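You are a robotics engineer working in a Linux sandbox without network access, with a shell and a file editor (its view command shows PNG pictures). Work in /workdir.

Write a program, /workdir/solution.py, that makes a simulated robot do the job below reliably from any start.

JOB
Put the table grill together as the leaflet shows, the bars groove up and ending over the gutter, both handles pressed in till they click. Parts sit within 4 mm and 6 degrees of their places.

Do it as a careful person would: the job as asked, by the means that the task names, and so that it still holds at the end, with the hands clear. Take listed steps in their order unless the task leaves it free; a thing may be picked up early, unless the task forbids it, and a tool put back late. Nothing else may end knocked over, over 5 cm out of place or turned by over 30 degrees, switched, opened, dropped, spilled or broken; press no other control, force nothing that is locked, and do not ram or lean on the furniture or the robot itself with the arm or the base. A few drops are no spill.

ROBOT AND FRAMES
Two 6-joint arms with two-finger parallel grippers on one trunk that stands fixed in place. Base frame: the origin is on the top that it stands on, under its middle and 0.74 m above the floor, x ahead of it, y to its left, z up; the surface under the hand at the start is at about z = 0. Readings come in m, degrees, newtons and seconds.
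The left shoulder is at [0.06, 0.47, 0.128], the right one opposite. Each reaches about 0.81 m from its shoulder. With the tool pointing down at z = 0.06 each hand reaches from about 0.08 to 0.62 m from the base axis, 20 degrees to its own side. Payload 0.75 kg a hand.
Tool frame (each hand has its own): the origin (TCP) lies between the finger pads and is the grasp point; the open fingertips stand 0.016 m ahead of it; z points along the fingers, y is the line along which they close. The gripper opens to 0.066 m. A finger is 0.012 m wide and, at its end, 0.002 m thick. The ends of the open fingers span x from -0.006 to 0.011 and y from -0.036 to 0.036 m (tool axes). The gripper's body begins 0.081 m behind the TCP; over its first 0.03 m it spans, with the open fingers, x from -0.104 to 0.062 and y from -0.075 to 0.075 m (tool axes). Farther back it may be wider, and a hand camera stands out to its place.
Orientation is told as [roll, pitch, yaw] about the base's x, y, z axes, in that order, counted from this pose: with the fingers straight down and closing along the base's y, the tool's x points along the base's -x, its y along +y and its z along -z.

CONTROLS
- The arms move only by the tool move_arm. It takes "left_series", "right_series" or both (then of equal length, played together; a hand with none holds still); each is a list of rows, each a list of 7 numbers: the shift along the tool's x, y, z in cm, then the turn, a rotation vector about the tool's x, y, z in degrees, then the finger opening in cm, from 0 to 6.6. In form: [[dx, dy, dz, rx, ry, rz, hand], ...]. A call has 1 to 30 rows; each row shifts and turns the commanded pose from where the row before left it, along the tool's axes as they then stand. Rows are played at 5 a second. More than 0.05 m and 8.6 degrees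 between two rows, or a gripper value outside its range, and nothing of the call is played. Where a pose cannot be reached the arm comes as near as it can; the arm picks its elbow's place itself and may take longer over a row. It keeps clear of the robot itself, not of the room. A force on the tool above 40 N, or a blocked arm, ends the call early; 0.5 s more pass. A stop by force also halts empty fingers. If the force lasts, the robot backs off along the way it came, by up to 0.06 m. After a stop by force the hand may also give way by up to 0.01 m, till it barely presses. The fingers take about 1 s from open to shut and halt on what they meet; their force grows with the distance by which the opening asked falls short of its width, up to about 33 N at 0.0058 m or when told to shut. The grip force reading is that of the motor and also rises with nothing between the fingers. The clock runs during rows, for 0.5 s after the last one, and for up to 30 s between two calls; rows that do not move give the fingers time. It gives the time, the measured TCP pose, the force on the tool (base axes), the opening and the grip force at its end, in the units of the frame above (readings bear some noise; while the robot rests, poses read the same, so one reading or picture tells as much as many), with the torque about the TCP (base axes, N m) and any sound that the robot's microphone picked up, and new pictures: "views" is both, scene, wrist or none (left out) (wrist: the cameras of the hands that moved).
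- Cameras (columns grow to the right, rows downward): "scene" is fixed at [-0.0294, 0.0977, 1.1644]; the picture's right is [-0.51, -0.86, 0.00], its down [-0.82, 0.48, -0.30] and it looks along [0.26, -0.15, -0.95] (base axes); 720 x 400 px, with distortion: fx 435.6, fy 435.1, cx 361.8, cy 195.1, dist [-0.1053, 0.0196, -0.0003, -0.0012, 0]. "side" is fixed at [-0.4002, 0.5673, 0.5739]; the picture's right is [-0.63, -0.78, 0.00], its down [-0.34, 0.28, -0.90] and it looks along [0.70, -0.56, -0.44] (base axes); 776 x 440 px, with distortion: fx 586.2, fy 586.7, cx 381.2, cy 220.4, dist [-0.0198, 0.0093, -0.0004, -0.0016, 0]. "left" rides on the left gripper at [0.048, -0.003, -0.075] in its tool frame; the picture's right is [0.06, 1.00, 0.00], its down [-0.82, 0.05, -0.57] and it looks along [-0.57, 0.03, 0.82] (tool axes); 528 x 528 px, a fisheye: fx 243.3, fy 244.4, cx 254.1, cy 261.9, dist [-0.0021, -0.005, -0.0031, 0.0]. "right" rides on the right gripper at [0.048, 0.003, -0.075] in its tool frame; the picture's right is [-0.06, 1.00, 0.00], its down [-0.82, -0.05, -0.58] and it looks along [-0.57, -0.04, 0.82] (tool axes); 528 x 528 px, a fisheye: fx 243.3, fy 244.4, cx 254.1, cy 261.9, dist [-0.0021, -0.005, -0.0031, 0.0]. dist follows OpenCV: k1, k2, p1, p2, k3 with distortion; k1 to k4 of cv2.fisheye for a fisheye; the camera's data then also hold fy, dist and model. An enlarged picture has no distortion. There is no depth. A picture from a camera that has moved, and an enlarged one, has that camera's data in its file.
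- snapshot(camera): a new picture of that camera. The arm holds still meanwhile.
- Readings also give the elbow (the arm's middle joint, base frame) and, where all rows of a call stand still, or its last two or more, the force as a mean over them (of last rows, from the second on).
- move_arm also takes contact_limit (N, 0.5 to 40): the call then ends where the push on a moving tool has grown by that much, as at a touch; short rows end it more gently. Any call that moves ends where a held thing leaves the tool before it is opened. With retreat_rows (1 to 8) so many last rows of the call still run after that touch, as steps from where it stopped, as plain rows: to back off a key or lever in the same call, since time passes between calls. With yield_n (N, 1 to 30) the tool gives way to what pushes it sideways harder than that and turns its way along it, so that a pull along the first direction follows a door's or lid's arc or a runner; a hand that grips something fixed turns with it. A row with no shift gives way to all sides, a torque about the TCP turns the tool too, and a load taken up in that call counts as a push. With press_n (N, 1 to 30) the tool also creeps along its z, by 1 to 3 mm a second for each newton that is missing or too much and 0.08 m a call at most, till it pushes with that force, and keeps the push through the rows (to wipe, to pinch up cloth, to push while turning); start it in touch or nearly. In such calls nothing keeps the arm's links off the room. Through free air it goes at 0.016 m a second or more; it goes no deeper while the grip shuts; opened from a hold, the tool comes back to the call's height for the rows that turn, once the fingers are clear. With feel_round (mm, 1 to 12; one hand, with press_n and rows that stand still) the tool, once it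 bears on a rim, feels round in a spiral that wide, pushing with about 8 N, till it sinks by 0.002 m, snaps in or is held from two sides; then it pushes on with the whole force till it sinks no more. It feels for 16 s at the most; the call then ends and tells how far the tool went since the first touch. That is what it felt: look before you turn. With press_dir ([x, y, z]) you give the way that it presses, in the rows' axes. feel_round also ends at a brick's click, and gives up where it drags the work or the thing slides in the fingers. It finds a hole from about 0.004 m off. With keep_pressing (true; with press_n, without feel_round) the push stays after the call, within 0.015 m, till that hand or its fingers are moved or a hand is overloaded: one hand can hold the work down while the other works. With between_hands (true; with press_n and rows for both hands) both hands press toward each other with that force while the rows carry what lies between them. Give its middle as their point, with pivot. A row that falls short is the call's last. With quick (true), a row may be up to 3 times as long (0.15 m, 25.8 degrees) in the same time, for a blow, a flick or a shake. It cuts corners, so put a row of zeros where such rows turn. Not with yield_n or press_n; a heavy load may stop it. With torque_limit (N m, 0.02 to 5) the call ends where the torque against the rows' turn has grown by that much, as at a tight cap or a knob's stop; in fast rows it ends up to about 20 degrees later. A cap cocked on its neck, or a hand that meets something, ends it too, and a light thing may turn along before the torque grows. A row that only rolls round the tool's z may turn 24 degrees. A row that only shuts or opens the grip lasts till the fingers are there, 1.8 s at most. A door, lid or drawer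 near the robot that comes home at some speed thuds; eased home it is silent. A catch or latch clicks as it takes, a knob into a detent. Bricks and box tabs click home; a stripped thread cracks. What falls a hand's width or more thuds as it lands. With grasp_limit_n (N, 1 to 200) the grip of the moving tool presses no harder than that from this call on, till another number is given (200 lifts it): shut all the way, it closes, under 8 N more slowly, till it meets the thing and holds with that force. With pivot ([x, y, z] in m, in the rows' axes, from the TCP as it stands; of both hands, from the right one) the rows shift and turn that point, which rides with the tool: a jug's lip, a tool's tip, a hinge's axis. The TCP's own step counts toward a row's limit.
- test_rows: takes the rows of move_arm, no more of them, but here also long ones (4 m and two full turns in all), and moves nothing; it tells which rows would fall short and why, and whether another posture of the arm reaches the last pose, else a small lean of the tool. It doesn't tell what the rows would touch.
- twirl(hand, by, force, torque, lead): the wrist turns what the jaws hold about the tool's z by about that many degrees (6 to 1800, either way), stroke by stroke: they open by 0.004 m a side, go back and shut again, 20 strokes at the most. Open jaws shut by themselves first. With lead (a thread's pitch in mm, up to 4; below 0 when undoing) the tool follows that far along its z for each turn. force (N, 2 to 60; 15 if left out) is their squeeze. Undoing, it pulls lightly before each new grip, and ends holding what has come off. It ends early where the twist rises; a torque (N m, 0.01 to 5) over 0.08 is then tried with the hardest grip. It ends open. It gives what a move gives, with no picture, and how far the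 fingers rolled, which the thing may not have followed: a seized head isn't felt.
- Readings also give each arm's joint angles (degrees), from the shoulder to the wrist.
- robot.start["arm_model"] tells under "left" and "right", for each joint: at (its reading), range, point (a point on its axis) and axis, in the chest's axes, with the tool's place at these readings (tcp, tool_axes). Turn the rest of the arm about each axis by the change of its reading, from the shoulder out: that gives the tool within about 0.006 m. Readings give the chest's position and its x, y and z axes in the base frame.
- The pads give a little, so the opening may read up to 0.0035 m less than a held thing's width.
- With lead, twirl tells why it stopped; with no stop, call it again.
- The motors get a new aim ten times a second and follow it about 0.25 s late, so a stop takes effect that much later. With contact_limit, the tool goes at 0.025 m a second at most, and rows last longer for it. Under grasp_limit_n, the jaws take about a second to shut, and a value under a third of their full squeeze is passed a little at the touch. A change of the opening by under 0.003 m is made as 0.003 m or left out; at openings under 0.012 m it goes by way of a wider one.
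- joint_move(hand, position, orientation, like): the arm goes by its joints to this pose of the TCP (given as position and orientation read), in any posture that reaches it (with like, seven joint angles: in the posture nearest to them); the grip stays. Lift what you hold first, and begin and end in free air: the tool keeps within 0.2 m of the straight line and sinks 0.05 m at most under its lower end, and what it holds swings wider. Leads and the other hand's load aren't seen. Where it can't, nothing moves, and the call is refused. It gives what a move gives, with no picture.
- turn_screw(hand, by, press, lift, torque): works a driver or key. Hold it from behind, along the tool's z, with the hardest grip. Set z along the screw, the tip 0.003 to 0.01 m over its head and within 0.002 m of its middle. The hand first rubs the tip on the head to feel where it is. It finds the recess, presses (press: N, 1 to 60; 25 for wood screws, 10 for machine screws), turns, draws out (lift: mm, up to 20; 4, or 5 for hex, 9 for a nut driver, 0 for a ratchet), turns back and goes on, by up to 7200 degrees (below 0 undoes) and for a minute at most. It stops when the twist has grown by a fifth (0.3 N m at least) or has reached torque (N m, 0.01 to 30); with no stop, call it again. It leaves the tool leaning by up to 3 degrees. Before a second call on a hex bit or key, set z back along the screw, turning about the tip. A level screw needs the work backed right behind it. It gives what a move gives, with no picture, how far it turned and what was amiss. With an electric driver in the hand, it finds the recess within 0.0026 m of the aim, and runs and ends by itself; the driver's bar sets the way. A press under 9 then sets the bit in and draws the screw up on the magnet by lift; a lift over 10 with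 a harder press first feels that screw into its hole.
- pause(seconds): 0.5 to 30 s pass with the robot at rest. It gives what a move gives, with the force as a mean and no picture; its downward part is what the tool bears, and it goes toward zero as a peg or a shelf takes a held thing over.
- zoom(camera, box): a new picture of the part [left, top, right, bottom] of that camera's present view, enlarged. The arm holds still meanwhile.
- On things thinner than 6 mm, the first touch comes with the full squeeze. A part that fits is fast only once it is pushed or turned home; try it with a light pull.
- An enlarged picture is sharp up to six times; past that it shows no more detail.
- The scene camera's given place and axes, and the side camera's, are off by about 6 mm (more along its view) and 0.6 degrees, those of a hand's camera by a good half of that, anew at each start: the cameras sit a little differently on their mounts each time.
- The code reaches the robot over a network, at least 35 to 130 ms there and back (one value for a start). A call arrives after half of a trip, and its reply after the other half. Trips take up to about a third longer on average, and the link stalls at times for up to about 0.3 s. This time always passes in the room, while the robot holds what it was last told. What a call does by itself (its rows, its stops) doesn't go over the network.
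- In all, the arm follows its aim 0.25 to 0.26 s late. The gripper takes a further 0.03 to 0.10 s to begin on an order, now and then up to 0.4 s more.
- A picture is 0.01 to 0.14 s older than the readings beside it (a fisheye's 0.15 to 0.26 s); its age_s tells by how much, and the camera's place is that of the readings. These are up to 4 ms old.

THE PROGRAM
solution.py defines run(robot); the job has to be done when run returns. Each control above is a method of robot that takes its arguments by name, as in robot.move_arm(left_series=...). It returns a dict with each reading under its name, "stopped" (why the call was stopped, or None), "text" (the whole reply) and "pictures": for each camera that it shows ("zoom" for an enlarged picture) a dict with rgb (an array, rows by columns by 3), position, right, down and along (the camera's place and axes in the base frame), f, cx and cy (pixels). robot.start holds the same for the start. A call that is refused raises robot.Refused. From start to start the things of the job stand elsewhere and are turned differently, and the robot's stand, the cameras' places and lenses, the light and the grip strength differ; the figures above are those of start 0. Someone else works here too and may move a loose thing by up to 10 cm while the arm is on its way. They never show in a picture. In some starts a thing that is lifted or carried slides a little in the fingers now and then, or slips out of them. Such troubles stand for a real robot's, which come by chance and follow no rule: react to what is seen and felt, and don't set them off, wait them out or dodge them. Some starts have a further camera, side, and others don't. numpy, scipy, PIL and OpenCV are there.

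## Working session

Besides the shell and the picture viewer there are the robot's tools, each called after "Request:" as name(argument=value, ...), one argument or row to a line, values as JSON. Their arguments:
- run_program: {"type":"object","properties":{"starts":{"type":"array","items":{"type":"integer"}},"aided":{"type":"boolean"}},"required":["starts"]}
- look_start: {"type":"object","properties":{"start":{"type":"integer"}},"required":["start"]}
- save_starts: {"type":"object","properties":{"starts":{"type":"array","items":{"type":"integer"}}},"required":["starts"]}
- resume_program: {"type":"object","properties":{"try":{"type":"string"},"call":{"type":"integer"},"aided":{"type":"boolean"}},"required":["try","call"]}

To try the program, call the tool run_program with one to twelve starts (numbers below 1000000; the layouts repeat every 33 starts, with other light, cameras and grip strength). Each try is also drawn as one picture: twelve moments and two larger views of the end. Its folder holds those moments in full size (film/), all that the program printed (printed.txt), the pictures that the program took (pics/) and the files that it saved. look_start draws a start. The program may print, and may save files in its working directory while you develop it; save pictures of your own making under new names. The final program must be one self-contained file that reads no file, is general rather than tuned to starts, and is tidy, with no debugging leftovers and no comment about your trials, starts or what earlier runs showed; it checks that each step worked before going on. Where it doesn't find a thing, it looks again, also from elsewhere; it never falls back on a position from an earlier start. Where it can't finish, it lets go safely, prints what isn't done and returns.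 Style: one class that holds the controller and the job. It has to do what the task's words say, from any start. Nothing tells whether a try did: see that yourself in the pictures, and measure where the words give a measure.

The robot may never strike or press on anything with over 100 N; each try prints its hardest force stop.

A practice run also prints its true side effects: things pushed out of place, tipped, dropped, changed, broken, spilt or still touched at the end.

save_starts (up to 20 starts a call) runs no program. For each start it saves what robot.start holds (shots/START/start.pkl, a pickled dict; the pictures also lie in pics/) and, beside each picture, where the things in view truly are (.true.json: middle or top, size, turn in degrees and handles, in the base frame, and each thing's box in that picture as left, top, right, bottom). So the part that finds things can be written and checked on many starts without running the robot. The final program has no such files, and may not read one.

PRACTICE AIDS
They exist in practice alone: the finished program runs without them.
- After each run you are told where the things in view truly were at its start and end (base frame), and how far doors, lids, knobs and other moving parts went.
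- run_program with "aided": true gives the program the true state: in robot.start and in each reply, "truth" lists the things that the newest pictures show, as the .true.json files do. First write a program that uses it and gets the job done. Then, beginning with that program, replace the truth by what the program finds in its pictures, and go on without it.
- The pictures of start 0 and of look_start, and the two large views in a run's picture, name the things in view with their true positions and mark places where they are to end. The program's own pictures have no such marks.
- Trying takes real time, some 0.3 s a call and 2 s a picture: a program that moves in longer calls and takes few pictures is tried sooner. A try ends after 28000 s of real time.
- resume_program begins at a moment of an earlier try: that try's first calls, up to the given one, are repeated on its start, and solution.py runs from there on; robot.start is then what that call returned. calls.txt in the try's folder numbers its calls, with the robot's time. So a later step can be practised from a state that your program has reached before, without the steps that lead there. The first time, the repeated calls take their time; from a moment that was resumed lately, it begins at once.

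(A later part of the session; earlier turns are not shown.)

```bash
cd /workdir && cat src/b_parts.py src/c_arm.py src/e_steps.py
```

```text
# ---------------------------------------------------------------- the grill's parts and their stands (mm)

NOTCHES = (-95, -57, -19, 19, 57, 95)
SIDES = (-1, 1)


def firebox_shape():
    """Its origin is on the table under the body's middle; the gutter's side is -y, the cup's end +x."""
    solids = tray(125, 80, (28, 92), 3, 4)
    solids += [box((-101, 101), (-9.3, 9.3), (32, 36)), prism(circle((96, -104), 22, 24), 2, (18, 28.7))]
    rings = [((96, -104), 18.6, 28.7)]
    for s in SIDES:
        solids += [box((s * 125, s * 143), (-40, 40), (64, 88)),
                   box((s * 101, s * 105), (-61.5, 61.5), (32, 38)),
                   box((-105, 105), (s * 61.5, s * 65.5), (32, 38)),
                   box((s * 42, s * 58), (-80, -117), (62.6, 65.7)),
                   box((s * 42, s * 58), (-114, -117), (65.7, 73.7)),
                   box((s * 42, s * 58), (-80, -85), (65.7, 73.7))]
        for t, top, floor in ((1, 101, 83), (-1, 96, 78)):
            rings.append(((s * 134, t * 28), 3.2, 88))
            for u in SIDES:
                post = [(t * 55 + u * y, z) for y, z in ((2.5, 50), (6.5, 50), (6.5, top), (4.5, top), (2.5, top - 4))]
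                solids.append(prism(post, 0, (s * 115, s * 122)))
            solids.append(box((s * 115, s * 122), (t * 52.5, t * 57.5), (floor - 6, floor)))
            hip = box((s * 100, s * 118), (t * 55, t * 73), (28,))
            solids.append(np.vstack([hip, hip + [s * 8, t * 8, -28]]))
    return make_shape(solids, rings)


def bar_shape():
    solids = []
    for s in SIDES:
        solids += [prism([(0, 0), (s * 12, 10.4), (s * 10.5, 11.3), (0, 2)], 0, (-95, 95)),
                   prism([(s * 12, 10.4), (s * 12, 18), (s * 10.5, 18), (s * 10.5, 11.3)], 0, (-95, 95))]
    return make_shape(solids)


def comb(half_length, height, depth, ends, chamfer=0):
    """A strip with six notches."""
    low = height - depth
    solids = [prism([(a, 0), (b, 0), (b, low), (b - 12.5, height), (a + 12.5, height), (a, low)], 1, ends)
              for a, b in zip(NOTCHES, NOTCHES[1:])]
    for s in SIDES:
        outline = [(95, 0), (half_length - chamfer, 0), (half_length, chamfer), (half_length, height),
                   (107.5, height), (95, low)]
        solids.append(prism([(s * x, z) for x, z in outline], 1, ends))
    return solids


def handle_shape():
    """Its origin is the middle of the grip; the pegs point along -z."""
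    solids = [np.vstack([prism(circle((0, 0), 9.2), 0, (-36.7, 36.7)), prism(circle((0, 0), 7), 0, (-40, 40))])]
    for s in SIDES:
        centre = (s * 28, 0)
        solids += [np.vstack([prism(circle(centre, 3, 16), 2, (-5, -58.8)), prism(circle(centre, 1.7, 16), 2, (-62.3,))]),
                   prism(circle(centre, 6, 16), 2, (-42.3, -38.3))]
    return make_shape(solids, step=7)


def rail_rack_shape():
    solids = [box((-100, 100), (-40, 40), (0, 5))]
    solids += [box((s * 72, s * 88), y, (5, 15.5)) for s in SIDES for y in ((-40, -27.8), (-22.2, 22.2), (27.8, 40))]
    return make_shape(solids)


SHAPES = {
    "firebox": firebox_shape(),
    "brick": make_shape([box((-100, 100), (-25, 25), (0, 20))], rounding=1.3),
    "pan": make_shape(tray(119.5, 45.5, (0, 19), 1.8, 1.8)),
    "cup": make_shape([prism(circle((0, 0), 18, 24), 2, (0, 34))], [((0, 0), 16.5, 34)]),
    "gutter": make_shape(tray(110, 13.3, (0, 18), 1.5, 1.5)),
    "rail": make_shape(comb(121, 30, 11.15, (-2, 2), 3)),
    "bar": bar_shape(),
    "handle": handle_shape(),
    "rail rack": rail_rack_shape(),
    "bar rack": make_shape(comb(122, 21, 11.15, (-60, -50)) + comb(122, 21, 11.15, (50, 60))
                           + [box((-8, 8), (-50, 50), (0, 5))]),
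    "block": make_shape([box((-45, 45), (-50, 50), (0, 24))],
                        [((s * 28, t * 33), 3.4, 24) for s in SIDES for t in SIDES]),
    "leaflet": make_shape([prism([(0, 0), (3, 0), (152, 257), (149, 257)], 1, (-215, 215))], step=20),
}
# ---------------------------------------------------------------- the arms

DOWN_AXES = np.diag([-1.0, 1.0, -1.0])
JOINTS = [0, 1, 3, 4, 5, 6]
ELBOW_SET_OFF = np.arctan2(0.05955, 0.3)


def about(axis, angles):
    """Rotation matrices about the x (0), y (1) or z (2) axis."""
    angles = np.asarray(angles)
    R = np.zeros(angles.shape + (3, 3))
    i, j = (axis + 1) % 3, (axis + 2) % 3
    R[..., axis, axis] = 1
    R[..., i, i] = R[..., j, j] = np.cos(angles)
    R[..., j, i] = np.sin(angles)
    R[..., i, j] = -R[..., j, i]
    return R


def read_pose(reply, hand):
    axes = Rotation.from_euler("xyz", reply[hand + "_orientation"], degrees=True).as_matrix() @ DOWN_AXES
    return pose(reply[hand + "_position"], axes)


def rows_through(poses, opening):
    """The rows that lead through tool poses; a step too long for one row is split."""
    rows = []
    for A, B in zip(poses, poses[1:]):
        twist = twist_between(A, B)
        count = int(max(norm(twist[:3]) / 0.049, norm(twist[3:]) / (8.4 * DEG))) + 1
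        for k in range(count):
            axes = nudged(A, twist * k / count)[:3, :3]
            rows.append([*(twist[:3] @ axes * 100 / count), *(twist[3:] @ axes / DEG / count), 100 * opening])
    return np.round(rows, 5).tolist()


def arm_geometry(start, hand):
    model = start["arm_model"][hand]
    points = np.array(model["point"])
    signs = np.where(np.isin(JOINTS, (0, 4, 6)), np.sign(model["axis"][0][2]), 1)
    limits = np.sort(np.array(model["range"])[JOINTS] * signs[:, None] * DEG, axis=1) + [5 * DEG, -5 * DEG]
    return Record(shoulder=points[1] + start["chest position"], upper=norm(points[3] - points[1]),
                  fore=norm(points[5] - points[3]), tool=norm(model["tcp"] - points[5]), limits=limits)


def forward(arm, q):
    """Tool poses at joint angles q, with each joint's axis and a point on it."""
    waist = about(2, q[..., 0])
    fore = waist @ about(1, q[..., 1] + q[..., 2])
    roll = fore @ about(2, q[..., 3])
    tool = roll @ about(1, q[..., 4]) @ about(2, q[..., 5])
    elbow = arm.shoulder + arm.upper * (waist @ about(1, q[..., 1] + ELBOW_SET_OFF))[..., 2]
    wrist = elbow + arm.fore * fore[..., 2]
    T = np.zeros(q.shape[:-1] + (4, 4))
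    T[..., :3, :3], T[..., :3, 3], T[..., 3, 3] = tool, wrist + arm.tool * tool[..., 2], 1
    shoulder = np.broadcast_to(arm.shoulder, elbow.shape)
    axes = np.stack([waist[..., 2], waist[..., 1], waist[..., 1], fore[..., 2], roll[..., 1], tool[..., 2]], -2)
    return T, axes, np.stack([shoulder, shoulder, elbow, wrist, wrist, wrist], -2)


def jacobian_of(arm, q):
    T, axes, points = forward(arm, q)
    return np.vstack([np.cross(axes, T[:3, 3] - points).T, axes.T])


def inverse(arm, T):
    """Joint angles, elbow up and wrist bent forward, for tool poses; and the angle left to the nearest limit."""
    wrist = T[..., :3, 3] - arm.tool * T[..., :3, 2] - arm.shoulder
    reach = norm(wrist, axis=-1)
    bend = (reach ** 2 - arm.upper ** 2 - arm.fore ** 2) / (2 * arm.upper * arm.fore)
    elbow = np.arccos(np.clip(bend, -1, 1))
    lean = np.arctan2(norm(wrist[..., :2], axis=-1), wrist[..., 2])
    lean = lean - np.arctan2(arm.fore * np.sin(elbow), arm.upper + arm.fore * np.cos(elbow))
    waist = np.arctan2(wrist[..., 1], wrist[..., 0])
    R = np.swapaxes(about(2, waist) @ about(1, lean + elbow), -1, -2) @ T[..., :3, :3]
    q = np.stack([waist, lean - ELBOW_SET_OFF, elbow + ELBOW_SET_OFF, np.arctan2(R[..., 1, 2], R[..., 0, 2]),
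                  np.arccos(np.clip(R[..., 2, 2], -1, 1)), np.arctan2(R[..., 2, 1], -R[..., 2, 0])], -1)
    slack = np.minimum(q - arm.limits[:, 0], arm.limits[:, 1] - q).min(-1)
    off_axis = (norm(wrist[..., :2], axis=-1) - 0.1) * 4
    return q, np.min([slack, off_axis, elbow - 16 * DEG, 125 * DEG - elbow, q[..., 4] - 10 * DEG], axis=0)


def finger_shape():
    """The finger on the tool's +y side, with its tip's inner face at y = 0."""
    def section(half_width, y, z):
        return box((-half_width, half_width), y, (z,))
    solids = [np.vstack([section(6, (0, 1.5), 16), section(22, (0, 25), -39)]), box((-20, 20), (0, 40), (-78, -39))]
    solids += [prism(circle((s * 15.5, -48), 11.5, 8), 1, (0, 25)) for s in SIDES]
    return make_shape(solids)


def finger_spheres():
    spheres = [(x, 15.5, z, 11.5) for x in (-15.5, 0, 15.5) for z in (-48, -64)]
    for u in np.linspace(0, 1, 12):
        for x in np.linspace(-1, 1, 3 if u < 0.4 else 5) * (6 + 16 * u):
            spheres += [(x, 1.5 + 23.5 * u, 16 - 55 * u, u), (x, 3 * u, 16 - 55 * u, 0)]
    return np.array(spheres) * MM


FINGER, FINGER_SPHERES = finger_shape(), finger_spheres()
PALM = make_shape([box((-32, 32), (-77, 77), (-105, -73)), box((32, 66), (-30, 30), (-105, -68)),
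                   box((-115, -32), (-30, 30), (-145, -90)), box((-35, 35), (-35, 35), (-235, -105))], step=100)
PALM_SPHERES = np.array([(x, y, -90, 19) for x in (-13, 13) for y in range(-60, 61, 20)]
                        + [(47, -14, -87, 21), (47, 14, -87, 21), (-50, 0, -115, 29), (-88, 0, -118, 33)]
                        + [(0, 0, z, 39) for z in (-130, -165, -200)]) * MM
LINK = make_shape([box((-40, 40), (-40, 40), (-40, 345))], step=400)
POST = make_shape([prism(circle((0, 0), 55, 8), 2, (0, 600))], step=600)
FOOT = make_shape([prism(circle((0, 0), 100, 8), 2, (0, 80)), prism(circle((0, 0), 65, 8), 2, (80, 170))], step=600)


def carried(T, spheres):
    """Spheres (x, y, z, radius) at each of the poses T."""
    centres = spheres[:, :3] @ np.swapaxes(T[..., :3, :3], -1, -2) + T[..., None, :3, 3]
    return np.concatenate([centres, np.broadcast_to(spheres[:, 3:], centres.shape[:-1] + (1,))], -1)


def gripper_spheres(T, gap):
    """The spheres of grippers at the poses T, each with its own gap."""
    spheres = carried(T, np.vstack([FINGER_SPHERES, FINGER_SPHERES * [1, -1, 1, 1], PALM_SPHERES]))
    side = np.repeat([0.5, -0.5, 0], [len(FINGER_SPHERES), len(FINGER_SPHERES), len(PALM_SPHERES)])
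    spheres[..., :3] += (np.asarray(gap)[..., None] * side)[..., None] * T[..., None, :3, 1]
    return spheres


def shape_spheres(shape, T):
    """Points on the edges of a shape at the poses T, as spheres without size."""
    return carried(T, np.insert(shape.mid[::len(shape.mid) // 80 + 1], 3, 0, axis=1))


def height_of(spheres):
    return (spheres[..., 2] - spheres[..., 3]).min(-1)


def gripper_solids(T, gap):
    return [(FINGER, T @ spin(z=z) @ pose([0, gap / 2, 0])) for z in (0, 180)] + [(PALM, T)]


def link_solids(arm, q):
    _, axes, points = forward(arm, q)
    links = []
    for start, end in ((points[1], points[2]), (points[2], points[3])):
        along = (end - start) / norm(end - start)
        links.append((LINK, pose(start, np.column_stack([np.cross(axes[1], along), axes[1], along]))))
    return links


def forearm_spheres(arm, q):
    points = forward(arm, q)[2]
    centres = points[..., 2:3, :] + np.linspace(0, 0.85, 7)[:, None] * (points[..., 3:4, :] - points[..., 2:3, :])
    return np.concatenate([centres, np.full(centres.shape[:-1] + (1,), 0.035)], -1)


def clearance(spheres, solids, horizon=0.04):
    """The least distance of each set of spheres from the (shape, pose) pairs, told up to a horizon."""
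    centres, radii = spheres[..., :3], spheres[..., 3]
    room = np.full(radii.shape, horizon)
    low, high = (f(centres.reshape(-1, 3), axis=0) + s * (horizon + 0.04) for f, s in ((np.min, -1), (np.max, 1)))
    for shape, T in solids:
        corners = apply(T, shape.corners)
        if (corners.max(0) < low).any() or (corners.min(0) > high).any():
            continue
        local = (centres - T[:3, 3]) @ T[:3, :3]
        near = np.maximum(shape.low - local, local - shape.high).max(-1) - radii < horizon
        if near.any():
            room[near] = np.minimum(room[near], -depth_inside(shape, local[near]) - radii[near])
    return room.min(-1)
# ---------------------------------------------------------------- the leaflet's steps, and ways to hold the parts

def make_step(name, kind, place, slope=0.0, cant=0.0, mouth=8.0, yaw=0.0):
    """A part's seat in the firebox. It is let go canted about its lower edge; its guides begin `mouth` higher."""
    seat = pose(np.array(place) * MM) @ spin(x=slope) @ spin(z=yaw)
    edge = pose([0, -np.sign(cant) * SHAPES[kind].high[1], 0])
    return Record(name=name, kind=kind, seat=seat, loose=seat @ edge @ spin(x=cant) @ inv(edge), mouth=mouth * MM,
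                  lead=np.sign(cant) * np.array([0, 2.5 * MM, 0]),
                  care=3 if kind == "handle" else 1, hover=max(125 - place[2], mouth + 25) * MM)


STEPS = ([make_step(f"brick {n}", "brick", (0, s * 35.5, 32), cant=s * 9, mouth=6) for n, s in enumerate(SIDES, 1)]
         + [make_step("ember pan", "pan", (0, 0, 52), mouth=49),
            make_step("grease cup", "cup", (96, -104, 22.8), mouth=6),
            make_step("gutter", "gutter", (0, -99.5, 65.7)),
            make_step("upper rail", "rail", (0, 55, 83), mouth=18),
            make_step("lower rail", "rail", (0, -55, 78), mouth=18)]
         + [make_step(f"bar {n}", "bar", (x, -8, 99), slope=2.6, yaw=90) for n, x in enumerate(NOTCHES, 1)]
         + [make_step(f"handle {n}", "handle", (s * 134, 0, 130.8), mouth=20.5, yaw=90) for n, s in enumerate(SIDES, 1)])

# Pinches across a part's length: y and z of the fingertips, the hand's roll about x, the width (mm), and a cost.
PINCHES = {
    "brick": [(0, 7, 0, 50, 0), (0, 9, 10, 50, 5), (0, 9, -10, 50, 5)] + [(s * 10, 10, -s * 90, 20, 1) for s in SIDES],
    "pan": [(s * 44.6, 5.5, 0, 1.8, 0) for s in SIDES],
    "cup": [(0, 14, 0, 36, 0)],
    "gutter": [(0, 5, 0, 26.6, 0), (0, 13, 180, 26.6, 0)] + [(s * 12.55, 5.5, 0, 1.5, 0.2) for s in SIDES]
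              + [(-s * 4, 9, -s * 90, 18, 1) for s in SIDES],
    "rail": [(0, 9, 0, 4, 0), (0, 21, 180, 4, 0)] + [(-s * 2, 15, -s * 90, 30, 0) for s in SIDES],
    "bar": [(0, 3.5, 0, 24, 0), (0, 7.5, 0, 24, 2.5), (0, 21, 180, 24, 0.5)]
           + [(-s * 7.5, 7.7, -s * 49, 21.5, 4) for s in SIDES],
    "handle": [(d * np.sin(r * DEG), -d * np.cos(r * DEG), r, 18.4, (r / 90) ** 2 / 2 + (d < 10))
               for r in range(-135, 136, 15) for d in (6, 14)],
}
# Places along the part (mm), and the distance from its middle that costs one point.
SLIDES = {"brick": ((0, 10, 20), 10), "pan": ((0, 25, 50), 25), "cup": ((0,), 1), "gutter": ((0, 25, 50), 35),
          "rail": ((0, 38, 76), 45), "bar": ((0, 20, 40, 60), 35), "handle": ((0, 12, 28), 20)}


@functools.cache
def symmetries(kind):
    """Changes of a part's pose that leave it looking the same."""
    turns = [spin(z=z) for z in range(0, 360, 15 if kind == "cup" else 180)]
    if kind == "brick":
        turns += [pose([0, 0, 20 * MM]) @ spin(x=180) @ T for T in turns]
    return np.array(turns)


@functools.cache
def grasps_of(kind):
    """Tool poses in the part's frame at which a hand can close on it: a basic set, then its symmetric copies."""
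    slides, scale = SLIDES[kind]
    slides = sorted({s * x for x in slides for s in SIDES})
    tilts = range(-40, 41, 20) if kind == "handle" else range(-50, 51, 10)
    yaws = (0, 20, 70, 90, 110, 160) if kind == "cup" else (0,)
    rows = []
    for (y, z, roll, width, cost), x, tilt, yaw, flip in itertools.product(PINCHES[kind], slides, tilts, yaws, (0, 180)):
        back = 6 * abs(np.sin(tilt * DEG)) + 8 * np.cos(tilt * DEG)
        T = spin(z=yaw) @ pose(np.array([x, y, z]) * MM) @ spin(x=roll + 180) @ pose([0, 0, -back * MM])
        T = T @ spin(y=tilt) @ spin(z=flip) @ pose([0, 0, -8 * MM])
        rows.append((T, width * MM, cost + (x / scale) ** 2 + (tilt / 30) ** 2))
    T, width, cost = map(np.array, zip(*rows))
    wide, shut = (clearance(gripper_spheres(T, width + extra), [(SHAPES[kind], np.eye(4))], 0.005) for extra in (0.01, 0))
    fits = (wide > 2 * MM) & (shut > (-0.3 if kind == "handle" else -3) * MM)
    copies = len(symmetries(kind))
    return Record(T=(symmetries(kind)[:, None] @ T[fits]).reshape(-1, 4, 4), width=np.tile(width[fits], copies),
                  cost=np.tile(cost[fits], copies), basic=fits.sum(), copies=copies)


def crowding(kind, T, width, among):
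    """The cost of closing a second hand at each of the grasps `among` while one holds the part at T."""
    grasps = grasps_of(kind)
    spheres = gripper_spheres(grasps.T[among], grasps.width[among] + 0.012)
    room = clearance(spheres, gripper_solids(T, width + 0.012), 0.015)
    return np.where(room > 0.006, (0.015 - room) / 0.005, np.inf)


def middle_of(kind, T):
    return apply(T, (SHAPES[kind].low + SHAPES[kind].high) / 2)


def mismatch(kind, T, goal):
    """The distance and the angle by which a part lies off a goal, whichever way round."""
    angles = [norm(twist_between(T, G)[3:]) for G in goal @ symmetries(kind)]
    angle = np.arccos(min(T[:3, 2] @ goal[:3, 2], 1)) if kind == "cup" else min(angles)
    return norm(middle_of(kind, T) - middle_of(kind, goal)), angle


def rolled(kind, T, eye):
    """A part's pose, and its other rests about the same axis, which look much the same from a distant eye."""
    rolls = {"bar": (0, 41, -41, 90, -90), "gutter": (0, 90, -90), "rail": (0, 90, -90),
             "handle": (0, 45, -45, 66, -66, 85, -85, 108, -108)}.get(kind, ())
    mark = np.zeros(3) if kind == "handle" else middle_of(kind, np.eye(4))
    ray, poses = apply(T, mark) - eye, [T]
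    for roll in rolls:
        R = level(T) @ rest_pose(kind, roll, 0)
        R = shifted(R, eye + ray * (apply(R, mark)[2] - eye[2]) / ray[2] - apply(R, mark))
        if np.dot(mismatch(kind, R, T), (200, 5)) > 1:
            poses.append(R)
    return poses
```

```bash
cd /workdir && cat src/d_find.py
```

```text
# ---------------------------------------------------------------- finding things

STOCK = {"leaflet": 1, "firebox": 1, "pan": 1, "bar": 6, "handle": 2, "gutter": 1, "brick": 2, "cup": 1, "rail": 2,
         "block": 1, "rail rack": 1, "bar rack": 1}
# The ways a thing can lie: its turn about x and y from upright, the yaw after which its look repeats, and how much
# better it has to fit in that way than in the usual one.
RESTS = {"firebox": [(0, 0, 360, 0)], "pan": [(0, 0, 180, 0)], "block": [(0, 0, 180, 0)],
         "bar rack": [(0, 0, 180, 0)], "rail rack": [(0, 0, 180, 0)],
         "bar": [(0, 0, 180, 0), (41, 0, 360, 0.07), (90, 0, 360, 0.12), (180, 0, 180, 0.12)],
         "handle": [(85, 0, 360, 0), (62, 0, 360, 0.01), (0, 0, 180, 0.08), (110, 0, 360, 0.03), (75, 15, 360, 0.03),
                    (75, -15, 360, 0.03)],
         "gutter": [(0, 0, 180, 0), (90, 0, 360, 0.13)], "brick": [(0, 0, 180, 0), (90, 0, 180, 0.05)],
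         "cup": [(0, 0, 1, 0), (90, 0, 360, 0.05)], "rail": [(0, 0, 180, 0), (90, 0, 360, 0)]}
# Colour beside the table's (logarithms of brightness, red over green, blue over green), and its spread.
WOOD = ((-0.18, 0, -0.01), (0.25, 0.04, 0.06))
STEEL = ((-0.13, -0.17, 0.21), (0.35, 0.05, 0.06))
COLOURS = {"firebox": ((-0.53, -0.18, 0.26), (0.3, 0.05, 0.06)), "leaflet": ((0.42, -0.17, 0.24), (0.25, 0.05, 0.08)),
           "pan": ((-0.35, -0.07, 0.15), (0.25, 0.03, 0.04)), "bar": ((-0.68, -0.38, 0.6), (0.35, 0.11, 0.15)),
           "handle": ((-0.48, 0.33, -0.07), (0.3, 0.1, 0.12)), "brick": ((0.22, -0.01, -0.04), (0.12, 0.03, 0.04)),
           "rail": ((-0.33, -0.1, 0.13), (0.35, 0.07, 0.09)), "gutter": STEEL, "cup": STEEL,
           "block": WOOD, "bar rack": WOOD, "rail rack": WOOD}
FIXTURES = ("leaflet", "block", "bar rack", "rail rack")
CELL = 2.5 * MM
DIRECTIONS = 12


def tones(log):
    return np.stack([log.mean(-1), log[..., 0] - log[..., 1], log[..., 2] - log[..., 1]], -1)


def likeness(kind, colour):
    mean, deviation = COLOURS[kind]
    return 1 / (1 + (((colour - np.float32(mean)) / np.float32(deviation)) ** 2).sum(-1) / 4) ** 2


def rest_pose(kind, about_x, about_y):
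    T = spin(y=about_y) @ spin(x=about_x)
    return shifted(T, -UP * apply(T, SHAPES[kind].corners)[:, 2].min())


def top_points(shape, T, count=24):
    """Points of the shape's surface, evenly spread as seen from above, in its own frame."""
    corners = apply(T, shape.corners)
    low, high = corners.min(0), corners.max(0)
    feet = np.random.default_rng(0).uniform(low, high, (25 * count, 3))
    columns = feet[:, None] * [1, 1, 0] + np.arange(high[2], low[2] - MM, -0.7 * MM)[:, None] * UP
    columns = apply(inv(T), columns)
    points = []
    for column in columns:
        inside = depth_inside(shape, column) > 0
        if inside.any() and len(points) < count:
            points.append(column[inside.argmax()])
    return np.array(points)


def balanced(directions):
    """Weights that lend the few edges of a rare direction more say."""
    alike = (np.abs(directions @ directions.T) > 0.95).sum(1)
    return alike ** -0.5 / (alike ** -0.5).sum()


def top_view(views, low, high, height):
    """Pictures taken from one place, laid on a level plane with two pixels to a cell; and where they show it."""
    x, y = (np.arange(a, b, CELL / 2) for a, b in zip(low, high))
    grid = np.stack([*np.meshgrid(x, y, indexing="ij"), np.full((len(x), len(y)), height)], -1)
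    image, best = np.zeros(grid.shape, np.float32), np.zeros(grid.shape[:2])
    for view in views:
        pixels = project(view, apply(inv(view.T), grid))
        shown = in_view(view, pixels, 1)
        layer = np.log(sample(view.image, pixels))
        if (shown & (best > 0)).any():
            layer += np.median((image - layer)[shown & (best > 0)], axis=0)
        quality = shown * view.f[0] * np.clip(np.minimum(pixels, view.size - pixels).min(-1) / 10, 0, 1)
        image[quality > best] = layer[quality > best]
        best = np.maximum(best, quality)
    return image, best > 0


def edge_maps(image, shown):
    """For each direction of an edge's normal: how clearly such an edge runs through or near each cell."""
    image = cv2.GaussianBlur(image, (0, 0), 0.7)
    slopes = np.gradient(image, axis=(0, 1))
    shown = cv2.erode(shown.astype(np.uint8), np.ones((7, 7)))
    i, j = np.mgrid[-5:6, -5:6]
    maps = []
    for angle in np.arange(DIRECTIONS) * np.pi / DIRECTIONS:
        c, s = np.cos(angle), np.sin(angle)
        kernel = np.exp(-(c * i + s * j) ** 2 / 0.5 - (c * j - s * i) ** 2 / 10)
        across, along = (norm(cv2.filter2D(slopes[0] * float(a) + slopes[1] * float(b), -1, kernel / kernel.sum()), axis=2)
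                         for a, b in ((c, s), (-s, c)))
        strength = np.maximum(across - 1.5 * along, 0) ** 2
        strength = cv2.dilate(strength / (strength + 0.025 ** 2), np.ones((3, 3))) * shown
        maps.append((strength - 0.5 * cv2.blur(strength, (25, 25)))[::2, ::2])
    return maps


def guesses(kind, maps, colour, free, low, height, eye):
    """Likely poses of a thing, the best first, from sliding its outline over the top view's maps."""
    shape, pad = SHAPES[kind], 130
    hue = likeness(kind, colour)[::2, ::2] * free
    stack = np.pad(np.clip(np.array([*maps, hue]) * free * 150 + 75, 0, 255).astype(np.uint8),
                   ((0, 0), (pad, 2 * pad), (pad, 2 * pad)), constant_values=75)
    size = int(np.clip(0.17 * (eye[2] - height) / CELL, 24, 90))
    windows = np.lib.stride_tricks.sliding_window_view(stack, (size, size), (1, 2))
    promising = cv2.dilate(cv2.blur(hue, (4, 4)), np.ones((31, 31))) > 0.4
    found = []
    for number, (about_x, about_y, period, _) in enumerate(RESTS[kind]):
        rest = rest_pose(kind, about_x, about_y)
        mid, half = apply(rest, shape.mid), shape.half @ rest[:3, :3].T
        usable = np.flatnonzero(~hidden_by(shape, apply(inv(rest), 50 * UP), shape.mid)
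                                & (np.abs(half[:, 2]) < 0.8 * norm(half, axis=1)))
        weight = balanced(half[usable] / norm(half[usable], axis=1)[:, None])
        chosen = usable[np.searchsorted(np.cumsum(weight), (np.arange(110) + 0.5) / 110)]
        faces = apply(rest, top_points(shape, rest, 16))
        yaws = np.arange(0, period, np.clip(0.25 / norm(mid[:, :2], axis=1).max(), 2, 12)) * DEG
        turns = np.swapaxes(about(2, yaws), 1, 2)
        points = np.vstack([mid[chosen], faces]) @ turns
        halves, one, other = (v[chosen] @ rest[:3, :3].T @ turns for v in (shape.half, shape.one, shape.other))
        for i, j in itertools.product(*(range(0, n, size) for n in hue.shape)):
            if not promising[i:i + size, j:j + size].any():
                continue
            sight = eye - [*(low + CELL * (np.array([i, j]) + size / 2)), height]
            flat = lambda p: sight[:2] + (p - sight)[..., :2] * sight[2] / (sight - p)[..., 2:]
            cells = np.clip(np.rint(flat(points) / CELL).astype(int), -pad, pad) + [i + pad, j + pad]
            run = flat(points[:, :110] + halves) - flat(points[:, :110])
            bins = np.rint(np.arctan2(run[..., 0], -run[..., 1]) * DIRECTIONS / np.pi).astype(int) % DIRECTIONS
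            facing = one @ sight > 0, other @ sight > 0
            seen = np.where(shape.smooth[chosen], np.abs(one @ sight) < 0.25 * norm(sight), facing[0] | facing[1])
            scores = np.zeros((len(yaws), size, size), np.float32)
            for k, (cell, use) in enumerate(zip(cells, seen)):
                edges = windows[bins[k, use], cell[:110][use, 0], cell[:110][use, 1]].sum(0, dtype=np.uint16)
                hues = windows[-1, cell[110:, 0], cell[110:, 1]].sum(0, dtype=np.uint16)
                scores[k] = edges * np.float32(1 / max(use.sum(), 1)) + hues * np.float32(0.5 / len(faces))
            top = scores.max(0)
            for a, b in np.argwhere((top == cv2.dilate(top, np.ones((5, 5)))) & (top > 165)):
                T = pose([*(low + CELL * np.array([i + a, j + b])), height], about(2, yaws[scores[:, a, b].argmax()]))
                found.append(Record(kind=kind, T=T @ rest, rest=number, score=(top[a, b] - 112.5) / 150))
    return sorted(found, key=lambda guess: -guess.score)


def firmness(fit):
    """The share of the pieces that lie on edges, taken in the direction of shift where it is least."""
    if not fit.count:
        return 0.0
    push = fit.found.jacobian[:, :2]
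    push = push / (norm(fit.found.jacobian[:, :3], axis=1)[:, None] + 1e-9)
    every, held = ((push.T * weight) @ push for weight in (fit.found.weight, fit.found.weight * fit.agreement))
    return np.linalg.eigvals(np.linalg.solve(every + 0.5 * np.eye(2), held)).real.min()


def conviction(fit):
    """How far a fit stands out from what chance edges would give."""
    return (fit.support - 0.35) * fit.count ** 0.5


def resting_spread(kind, T):
    """How far a guessed pose may be off."""
    if kind == "handle":
        return spread((3, 3, 3), (12, 6, 6), T[:3, :3])
    return spread((2.5, 2.5, 1), (8, 1, 1.5) if kind == "bar" else (1.5, 1, 1.5), T[:3, :3])


def find_leaflet(colour, shown, low):
    """The leaflet's board, from where a broad and deep field of white begins."""
    white = (shown & (likeness("leaflet", colour) > 0.3)).astype(np.float32)
    band = cv2.blur(white, (round(0.42 / (CELL / 2)), 3), borderType=cv2.BORDER_CONSTANT)
    broad = (band.max(1) > 0.5).astype(np.float32)
    rows = np.flatnonzero((broad > 0) & (np.convolve(broad, np.ones(60))[59:] > 40))
    if not len(rows):
        return []
    foot = low + CELL / 2 * np.array([rows[0], band[rows[0]:rows[0] + 10].mean(0).argmax()])
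    return [Record(kind="leaflet", T=pose([*foot, 0]), score=1.0)]


def racks_under(kind, things):
    """Poses of a rack that would hold the most of the bars or rails found."""
    if kind == "bar rack":
        held = [level(t.T) @ spin(z=90) for t in things if t.kind == "bar"]
        seats = np.array([[x * MM, 0, 0] for x in NOTCHES])
    else:
        held = [level(t.T) for t in things if t.kind == "rail"]
        seats = np.array([[0, s * 25 * MM, 0] for s in SIDES])
    poses = [T @ pose(-seat) for T in held for seat in seats]
    filled = [sum(norm(apply(P, seats) - T[:3, 3], axis=1).min() < 0.008 for T in held) for P in poses]
    return [Record(kind=kind, rest=0, score=0, T=P) for P, n in zip(poses, filled) if n == max(filled)]


def survey(views, wanted, known, low, high, height=0.0):
    """Seeks the wanted numbers of things on a level, between two corners, in pictures taken from one place."""
    low, eye = np.asarray(low), views[0].T[:3, 3]
    image, shown = top_view(views, low, high, height)
    if shown.sum() < 1000:
        return []
    colour = tones(image)
    warmth = colour[..., 1] - colour[..., 2]
    colour -= np.median(colour[shown & (np.abs(warmth - np.percentile(warmth[shown], 70)) < 0.1)], axis=0)
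    maps, things = edge_maps(image, shown), list(known)

    def pixels_of(T, points):
        points = apply(T, points)
        flat = eye[:2] + (points - eye)[:, :2] * (eye[2] - height) / np.maximum(eye[2] - points[:, 2:], 0.01)
        return (flat - low)[:, ::-1] / (CELL / 2)

    def unclaimed(kind):
        """Where the things known so far leave room to see one of this kind."""
        free = shown.astype(np.uint8)
        for thing in things:
            if thing.kind == kind or (height == 0 and thing.kind not in FIXTURES[kind != "handle":]):
                for solid in SHAPES[thing.kind].solids:
                    cv2.fillConvexPoly(free, cv2.convexHull(np.rint(pixels_of(thing.T, solid)).astype(np.int32)), 0)
        return free

    def judge(guess):
        shape = SHAPES[guess.kind]
        blockers = [(SHAPES[t.kind], t.T) for t in things if t.kind not in FIXTURES]
        outline = apply(guess.T, shape.mid[::3])
        sights = [Record(view=v, camera=v.T, doubt=None, blockers=blockers) for v in views[1:] or views
                  if in_view(v, project(v, apply(inv(v.T), outline))).any()]
        fit = fit_pose(sights, shape, guess.T, resting_spread(guess.kind, guess.T), tries=12)
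        hue = likeness(guess.kind, sample(colour, pixels_of(fit.T, spots[guess.rest])[None])[0]).mean()
        score = 0.45 * fit.support + 0.3 * firmness(fit) + 0.25 * hue - RESTS[guess.kind][guess.rest][3]
        return Record(kind=guess.kind, T=fit.T, rest=guess.rest, score=score)

    def is_free(guess):
        return sample(free, pixels_of(guess.T, spots[guess.rest])[None]).mean() > (0.2 if guess.kind in FIXTURES else 0.6)

    for kind, count in wanted.items():
        if kind == "leaflet":
            things += find_leaflet(colour, shown, low)
            continue
        free, fits = unclaimed(kind), []
        spots = [top_points(SHAPES[kind], rest_pose(kind, *rest[:2])) for rest in RESTS[kind]]
        waiting = racks_under(kind, things) if kind.endswith("rack") else []
        if kind != "bar rack":
            waiting += guesses(kind, maps, colour, free[::2, ::2], low, height, eye)
        for _ in range(25 + 5 * count):
            waiting = [g for g in waiting[:400] if is_free(g)]
            if not count or not waiting:
                break
            first, rivals = waiting[0], {}
            near = [g for g in waiting if norm((g.T - first.T)[:2, 3]) < (0.03 if kind == "handle" else 0.012)]
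            for guess in near:
                rivals.setdefault(guess.rest, guess)
            waiting = [g for g in waiting if g is not first and not any(
                g.rest == r.rest and norm((g.T - r.T)[:2, 3]) < 0.008 for r in rivals.values())]
            fits.append(max(map(judge, rivals.values()), key=lambda f: f.score))
            if fits[-1].score > 0.64 and is_free(fits[-1]) and kind != "bar rack":
                things.append(fits.pop())
                free, count = unclaimed(kind), count - 1
        for fit in sorted(fits, key=lambda f: -f.score):
            if count and fit.score > (0.25 if kind == "bar rack" else 0.42) and is_free(fit):
                things.append(fit)
                free, count = unclaimed(kind), count - 1
    return things[len(known):]
```

```bash
cd /workdir && cat src/a_geom.py
```

```text
import functools
import itertools
import re
from types import SimpleNamespace as Record

import cv2
import numpy as np
from scipy.linalg import block_diag
from scipy.spatial import ConvexHull
from scipy.spatial.transform import Rotation

MM = 1e-3
DEG = np.pi / 180
UP = np.array([0.0, 0.0, 1.0])
inv = np.linalg.inv
norm = np.linalg.norm


# ---------------------------------------------------------------- poses

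def turn(vector):
    """Rotation matrix of a rotation vector."""
    return cv2.Rodrigues(np.asarray(vector, float))[0]


def turn_of(matrix):
    """Rotation vector of a rotation matrix."""
    return Rotation.from_matrix(matrix).as_rotvec()


def pose(position=(0, 0, 0), axes=np.eye(3)):
    T = np.eye(4)
    T[:3, :3], T[:3, 3] = axes, position
    return T


def spin(x=0.0, y=0.0, z=0.0):
    """Pose that only turns, by a rotation vector in degrees."""
    return pose(axes=turn(np.array([x, y, z]) * DEG))


def apply(T, points):
    return points @ T[:3, :3].T + T[:3, 3]


def nudged(T, twist):
    """T shifted by twist[:3] and turned about its own origin by twist[3:], both in outer axes."""
    return pose(T[:3, 3] + twist[:3], turn(twist[3:]) @ T[:3, :3])


def twist_between(A, B):
    """The twist with nudged(A, twist) == B."""
    return np.r_[B[:3, 3] - A[:3, 3], turn_of(B[:3, :3] @ A[:3, :3].T)]


def shifted(T, shift):
    return pose(T[:3, 3] + shift, T[:3, :3])


def level(T):
    """The upright pose on the table under T whose x points the same way."""
    return pose([T[0, 3], T[1, 3], 0], turn(UP * np.arctan2(T[1, 0], T[0, 0])))


def spread(shift_mm, turn_deg, axes=np.eye(3)):
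    """Covariance of a twist from its deviations along the given axes."""
    deviations = np.r_[np.ones(3) * shift_mm * MM, np.ones(3) * turn_deg * DEG]
    B = np.kron(np.eye(2), axes)
    return B @ np.diag(deviations ** 2) @ B.T


def lever(arm):
    """Matrix that carries a twist from one point to the point `arm` away from it."""
    L = np.eye(6)
    L[:3, 3:] = np.cross(np.eye(3), arm).T
    return L


# ---------------------------------------------------------------- shapes (given in mm)

def box(x, y, z):
    return np.array(list(itertools.product(x, y, z)), float)


def prism(outline, axis, ends):
    return np.array([np.insert(np.asarray(p, float), axis, e) for p in outline for e in ends])


def circle(centre, radius, sides=20):
    angles = np.arange(sides) * 2 * np.pi / sides
    return np.column_stack([np.cos(angles), np.sin(angles)]) * radius + centre


def tray(x, y, z, wall, floor):
    """Open box with half-lengths x and y."""
    rise = (z[0] + floor, z[1])
    return ([box((-x, x), (-y, y), (z[0], rise[0]))]
            + [box((s * x, s * (x - wall)), (wall - y, y - wall), rise) for s in (-1, 1)]
            + [box((-x, x), (s * y, s * (y - wall)), rise) for s in (-1, 1)])


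def depth_inside(shape, points):
    """How deep each point lies in the shape; negative outside."""
    heights = points @ shape.planes[:, :3].T + shape.planes[:, 3]
    return -np.maximum.reduceat(heights, shape.first, axis=-1).min(-1)


def make_shape(solids, rings=(), step=10.0, rounding=0.0):
    """Union of convex solids, with its edges cut into short pieces. Rings are drawn on its upward faces."""
    planes, first, pieces = [], [], []

    def add_edge(a, b, one, other):
        count = max(1, round(norm(b - a) / (step * MM)))
        for k in range(count):
            pieces.append([a + (b - a) * (k + 0.5) / count, (b - a) / count / 2, one, other])

    for corners in solids:
        hull = ConvexHull(corners * MM)
        first.append(sum(map(len, planes)))
        planes.append(np.unique(hull.equations.round(7), axis=0))
        for face, neighbours in enumerate(hull.neighbors):
            for k, other in enumerate(neighbours):
                normals = hull.equations[[face, other], :3]
                if face < other and normals[0] @ normals[1] < 0.9999:
                    add_edge(*hull.points[np.delete(hull.simplices[face], k)], *normals)
    shape = Record(planes=np.vstack(planes), first=np.array(first), corners=np.vstack(solids) * MM,
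                   solids=[corners * MM for corners in solids], rounding=rounding * MM)
    mid, half, one, other = np.array(pieces).transpose(1, 0, 2)
    across = np.cross(half / norm(half, axis=1)[:, None], one)
    angles = (np.arange(24) + 0.5) * np.pi / 12
    around = mid + 0.2 * MM * (np.cos(angles)[:, None, None] * one + np.sin(angles)[:, None, None] * across)
    filled = (depth_inside(shape, around) > 0).sum(0)
    smooth = (one * other).sum(1) > 0.9
    real = (filled < 21) & ((filled != 12) | smooth)
    real &= ~np.triu(norm(mid[:, None] - mid, axis=2) < 0.3 * MM, 1).any(0)
    pieces = [piece for piece, keep in zip(pieces, real) if keep]
    for centre, radius, height in rings:
        outline = np.insert(circle(centre, radius, 12 if radius > 8 else 8), 2, height, axis=1) * MM
        middle = outline.mean(0)
        for a, b in zip(outline, np.roll(outline, 1, 0)):
            bulge = radius * MM / norm((a + b) / 2 - middle)
            pieces.append([middle + ((a + b) / 2 - middle) * (1 + 2 * bulge) / 3, (b - a) / 2, UP, UP])
    shape.mid, shape.half, shape.one, shape.other = np.array(pieces).transpose(1, 0, 2)
    bend = (shape.one * shape.other).sum(1)
    shape.smooth = (bend > 0.9) & (bend < 0.9999)
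    shape.low, shape.high = shape.corners.min(0), shape.corners.max(0)
    return shape


def hidden_by(shape, eye, points):
    """Which points the shape hides from the eye (all in the shape's frame)."""
    hidden = np.zeros(len(points), bool)
    rays = points - eye
    with np.errstate(divide="ignore", invalid="ignore"):
        a, b = (shape.low - eye) / rays, (shape.high - eye) / rays
        enter, leave = np.minimum(a, b).max(1), np.maximum(a, b).min(1)
        near = np.flatnonzero((enter < leave) & (enter < 1) & (leave > 0))
        height = shape.planes[:, :3] @ eye + shape.planes[:, 3] + 0.15 * MM
        slope = rays[near] @ shape.planes[:, :3].T
        cross = -height / slope
    if len(near):
        enter = np.maximum.reduceat(np.where(slope < 0, cross, 0), shape.first, axis=1)
        leave = np.minimum.reduceat(np.where(slope >= 0, cross, 1), shape.first, axis=1)
        hidden[near] = ((enter > 0) & (enter < np.minimum(leave, 1))).any(1)
    return hidden


# ---------------------------------------------------------------- pictures

def make_view(picture):
    """A picture, slightly smoothed, with its camera's nominal pose and lens."""
    u, _, vt = np.linalg.svd(np.column_stack([picture["right"], picture["down"], picture["along"]]))
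    rgb = np.asarray(picture["rgb"], np.float32)
    return Record(image=cv2.GaussianBlur(rgb + 16, (0, 0), 0.6),
                  T=pose(picture["position"], u @ vt), f=np.array([picture["f"], picture.get("fy", picture["f"])]),
                  centre=np.array([picture["cx"], picture["cy"]]), dist=picture.get("dist"),
                  fisheye=picture.get("model") == "fisheye", size=np.array(rgb.shape[1::-1]))


def project(view, points):
    """Pixels of points given in the camera's frame."""
    xy, z = points[..., :2], points[..., 2:]
    if view.fisheye:
        r = norm(xy, axis=-1, keepdims=True) + 1e-12
        angle = np.minimum(np.arctan2(r, z), 1.6)
        xy = xy / r * angle * np.polyval([*view.dist[::-1], 1], angle ** 2)
    else:
        xy = xy / np.maximum(z, 1e-3)
        if view.dist is not None:
            k1, k2, p1, p2, k3 = view.dist
            xy = np.clip(xy, -1.5, 1.5)
            r2 = (xy ** 2).sum(-1, keepdims=True)
            slant = np.array([p2, p1])
            xy = xy * (np.polyval([k3, k2, k1, 1], r2) + 2 * (xy @ slant)[..., None]) + slant * r2
    return xy * view.f + view.centre


def in_view(view, pixels, margin=4):
    inside = ((pixels > margin) & (pixels < view.size - 1 - margin)).all(-1)
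    if view.fisheye:
        inside &= norm(pixels - view.centre, axis=-1) < view.size[0] / 2 - margin
    return inside


def sample(image, pixels):
    pixels = pixels.astype(np.float32)
    return cv2.remap(image, pixels[..., 0], pixels[..., 1], cv2.INTER_LINEAR, borderMode=cv2.BORDER_REPLICATE)


def visible_edges(view, camera, shape, T, blockers=()):
    """Indices of the shape's edge pieces that the camera sees; blockers are further (shape, pose) pairs."""
    eye = apply(inv(T), camera[:3, 3])
    rays = eye - shape.mid
    facing = (rays * shape.one).sum(1) > 0, (rays * shape.other).sum(1) > 0
    seen = np.where(shape.smooth, facing[0] ^ facing[1], facing[0] | facing[1])
    seen &= in_view(view, project(view, apply(inv(camera) @ T, shape.mid)))
    index = np.flatnonzero(seen)
    for blocker, B in [(shape, T), *blockers]:
        into = inv(B) @ T
        ends = np.vstack([shape.mid[index] + k * shape.half[index] for k in (-0.7, 0.7)])
        hidden = hidden_by(blocker, apply(into, eye), apply(into, ends))
        index = index[~hidden.reshape(2, -1).any(0)]
    return index


def edge_motion(view, camera, mid, half, origin):
    """Where model pieces lie in the picture, and how they move across it with a twist of the model about origin."""
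    into = inv(camera)
    centre = project(view, apply(into, mid))
    along = (project(view, apply(into, mid + half)) - project(view, apply(into, mid - half))) / 2
    length = norm(along, axis=1) + 1e-9
    normal = along[:, ::-1] * [1, -1] / length[:, None]
    push = np.column_stack([((project(view, apply(into, mid + e * 1e-5)) - centre) * normal).sum(1)
                            for e in np.eye(3)]) / 1e-5
    return centre, along, normal, np.hstack([push, np.cross(mid - origin, push)]), np.minimum(length / 4, 1)


def measure_edges(view, camera, mid, half, origin, covariance, most=5):
    """Offsets and strengths of picture edges across each model piece, as far out as the pose's covariance asks."""
    centre, along, normal, jacobian, weight = edge_motion(view, camera, mid, half, origin)
    reach = np.clip(3 * np.sqrt(((jacobian @ covariance) * jacobian).sum(1)) + 2.5, 0, 70)
    steps = np.arange(-int(reach.max()) - 3, int(reach.max()) + 4)
    line = centre[:, None] + normal[:, None] * steps[:, None]
    profile = np.mean([sample(view.image, line + k * along[:, None]) for k in np.linspace(-0.8, 0.8, 7)], axis=0)
    rise = (profile[:, 2:] - profile[:, :-2]) / 2
    slope, contrast = norm(rise, axis=2), norm(rise / profile[:, 1:-1], axis=2)[:, 1:-1]
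    before, here, after = slope[:, :-2], slope[:, 1:-1], slope[:, 2:]
    offsets = steps[2:-2] + 0.5 * (after - before) / np.maximum(2 * here - before - after, 1e-6)
    peak = (here >= before) & (here > after) & (np.abs(offsets) < reach[:, None]) & in_view(view, line[:, 2:-2], 2)
    strength = np.where(peak, contrast ** 2 / (contrast ** 2 + 0.03 ** 2), 0)
    order = np.argsort(-np.where(peak, contrast * np.exp(-(offsets / reach[:, None]) ** 2), 0), axis=1)[:, :most]
    strength = np.take_along_axis(strength, order, 1)
    offsets = np.where(strength > 0, np.take_along_axis(offsets, order, 1), 0)
    return Record(jacobian=jacobian, offsets=offsets, strength=strength, weight=weight)


def agree(found, twists, blur):
    """For each twist and piece: how well a found edge lies under the piece, and that edge's offset."""
    miss = found.offsets - (twists @ found.jacobian.T)[..., None]
    fit = found.strength * np.exp(-0.5 * (miss / blur) ** 2)
    return fit.max(-1), (fit * found.offsets).sum(-1) / (fit.sum(-1) + 1e-12)


def solve_edges(found, mean, covariance, search, tries, rng):
    """The twist that lays most pieces on found edges, under a Gaussian prior; and its information matrix."""
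    J, prior = found.jacobian, inv(covariance)
    width = max(np.sqrt(((J @ search) * J).sum(1).mean()), 0.8)
    twists = rng.multivariate_normal(np.zeros(len(mean)), search, 8 * tries, method="cholesky")
    twists[0] = 0
    blurs = np.geomspace(np.clip(width / 3, 0.9, 6), 0.7, 9)
    for k, blur in enumerate(blurs):
        fit, target = agree(found, twists, blur)
        merit = 0.6 * fit @ found.weight - 0.5 * (((twists - mean) @ prior) * (twists - mean)).sum(1)
        keep = np.argsort(-merit)[:tries if k < 6 else 4]
        trust = 0.6 * found.weight * fit[keep] / (fit[keep] + 0.3) / blur ** 2
        information = (trust[:, None] * J.T) @ J
        twists = np.linalg.solve(information + prior, ((trust * target[keep]) @ J + prior @ mean)[..., None])[..., 0]
    return twists[0], information[0]


def seen_pieces(sight, shape, T):
    """Middles and half-lengths, in outer axes, of the shape's edge pieces that a sight takes in."""
    index = visible_edges(sight.view, sight.camera, shape, T, sight.blockers)
    mid, half, one, other = (v[index] for v in (shape.mid, shape.half, shape.one, shape.other))
    if shape.rounding:
        rays = apply(inv(T), sight.camera[:3, 3]) - mid
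        outline = (((rays * one).sum(1) > 0) ^ ((rays * other).sum(1) > 0))[:, None]
        out = np.where(outline, np.cross(rays, half), one + other)
        out *= np.sign((out * (one + other)).sum(1, keepdims=True)) / norm(out, axis=1, keepdims=True)
        mid = mid + shape.rounding * (out - one - other)
    return apply(T, mid), half @ T[:3, :3].T


def fit_pose(sights, shape, T, covariance, tries=48):
    """Fits the shape's pose to sights, starting from T with this covariance.

    A sight holds a view, its camera's pose, the doubt in that pose (or None) and what blocks the view. Gives the
    pose, what the pictures tell about it, and the share of the pieces that lie on edges: in all and in each sight.
    """
    rng, blocks = np.random.default_rng(0), [covariance]
    mixes = np.tile(np.eye(6, 6 + 6 * sum(sight.doubt is not None for sight in sights)), (len(sights), 1, 1))
    for sight, mix in zip(sights, mixes):
        if sight.doubt is not None:
            mix[:, 6 * len(blocks):6 * len(blocks) + 6] = np.eye(6)
            from_camera = lever((T - sight.camera)[:3, 3])
            blocks.append(from_camera @ sight.doubt @ from_camera.T)
    prior = search = block_diag(*blocks)
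    state = np.zeros(len(prior))
    result = Record(T=T, information=np.zeros((6, 6)), support=0.0, each=np.zeros(len(sights)), count=0)
    for count in (tries, max(tries // 2, 1), 1):
        batches = []
        for number, (sight, mix) in enumerate(zip(sights, mixes)):
            apparent = nudged(T, mix @ state)
            mid, half = seen_pieces(sight, shape, apparent)
            if len(mid):
                batch = measure_edges(sight.view, sight.camera, mid, half, apparent[:3, 3], mix @ search @ mix.T)
                batch.jacobian, batch.sight = batch.jacobian @ mix, np.full(len(mid), number)
                batches.append(batch)
        if not batches:
            return result
        found = Record(**{name: np.concatenate([getattr(b, name) for b in batches]) for name in vars(batches[0])})
        change, information = solve_edges(found, -state, prior, search, count, rng)
        state, search = state + change, inv(inv(prior) + information / 30)
        fit = agree(found, change, 0.9)[0]
        held, every = (np.bincount(found.sight, w, len(sights)) for w in (fit * found.weight, found.weight))
        result = Record(T=nudged(T, state[:6]), information=information[:6, :6], found=found, agreement=fit,
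                        count=every.sum(), support=held.sum() / (every.sum() + 1e-9), each=(held + 1.5) / (every + 3))
    return result
```

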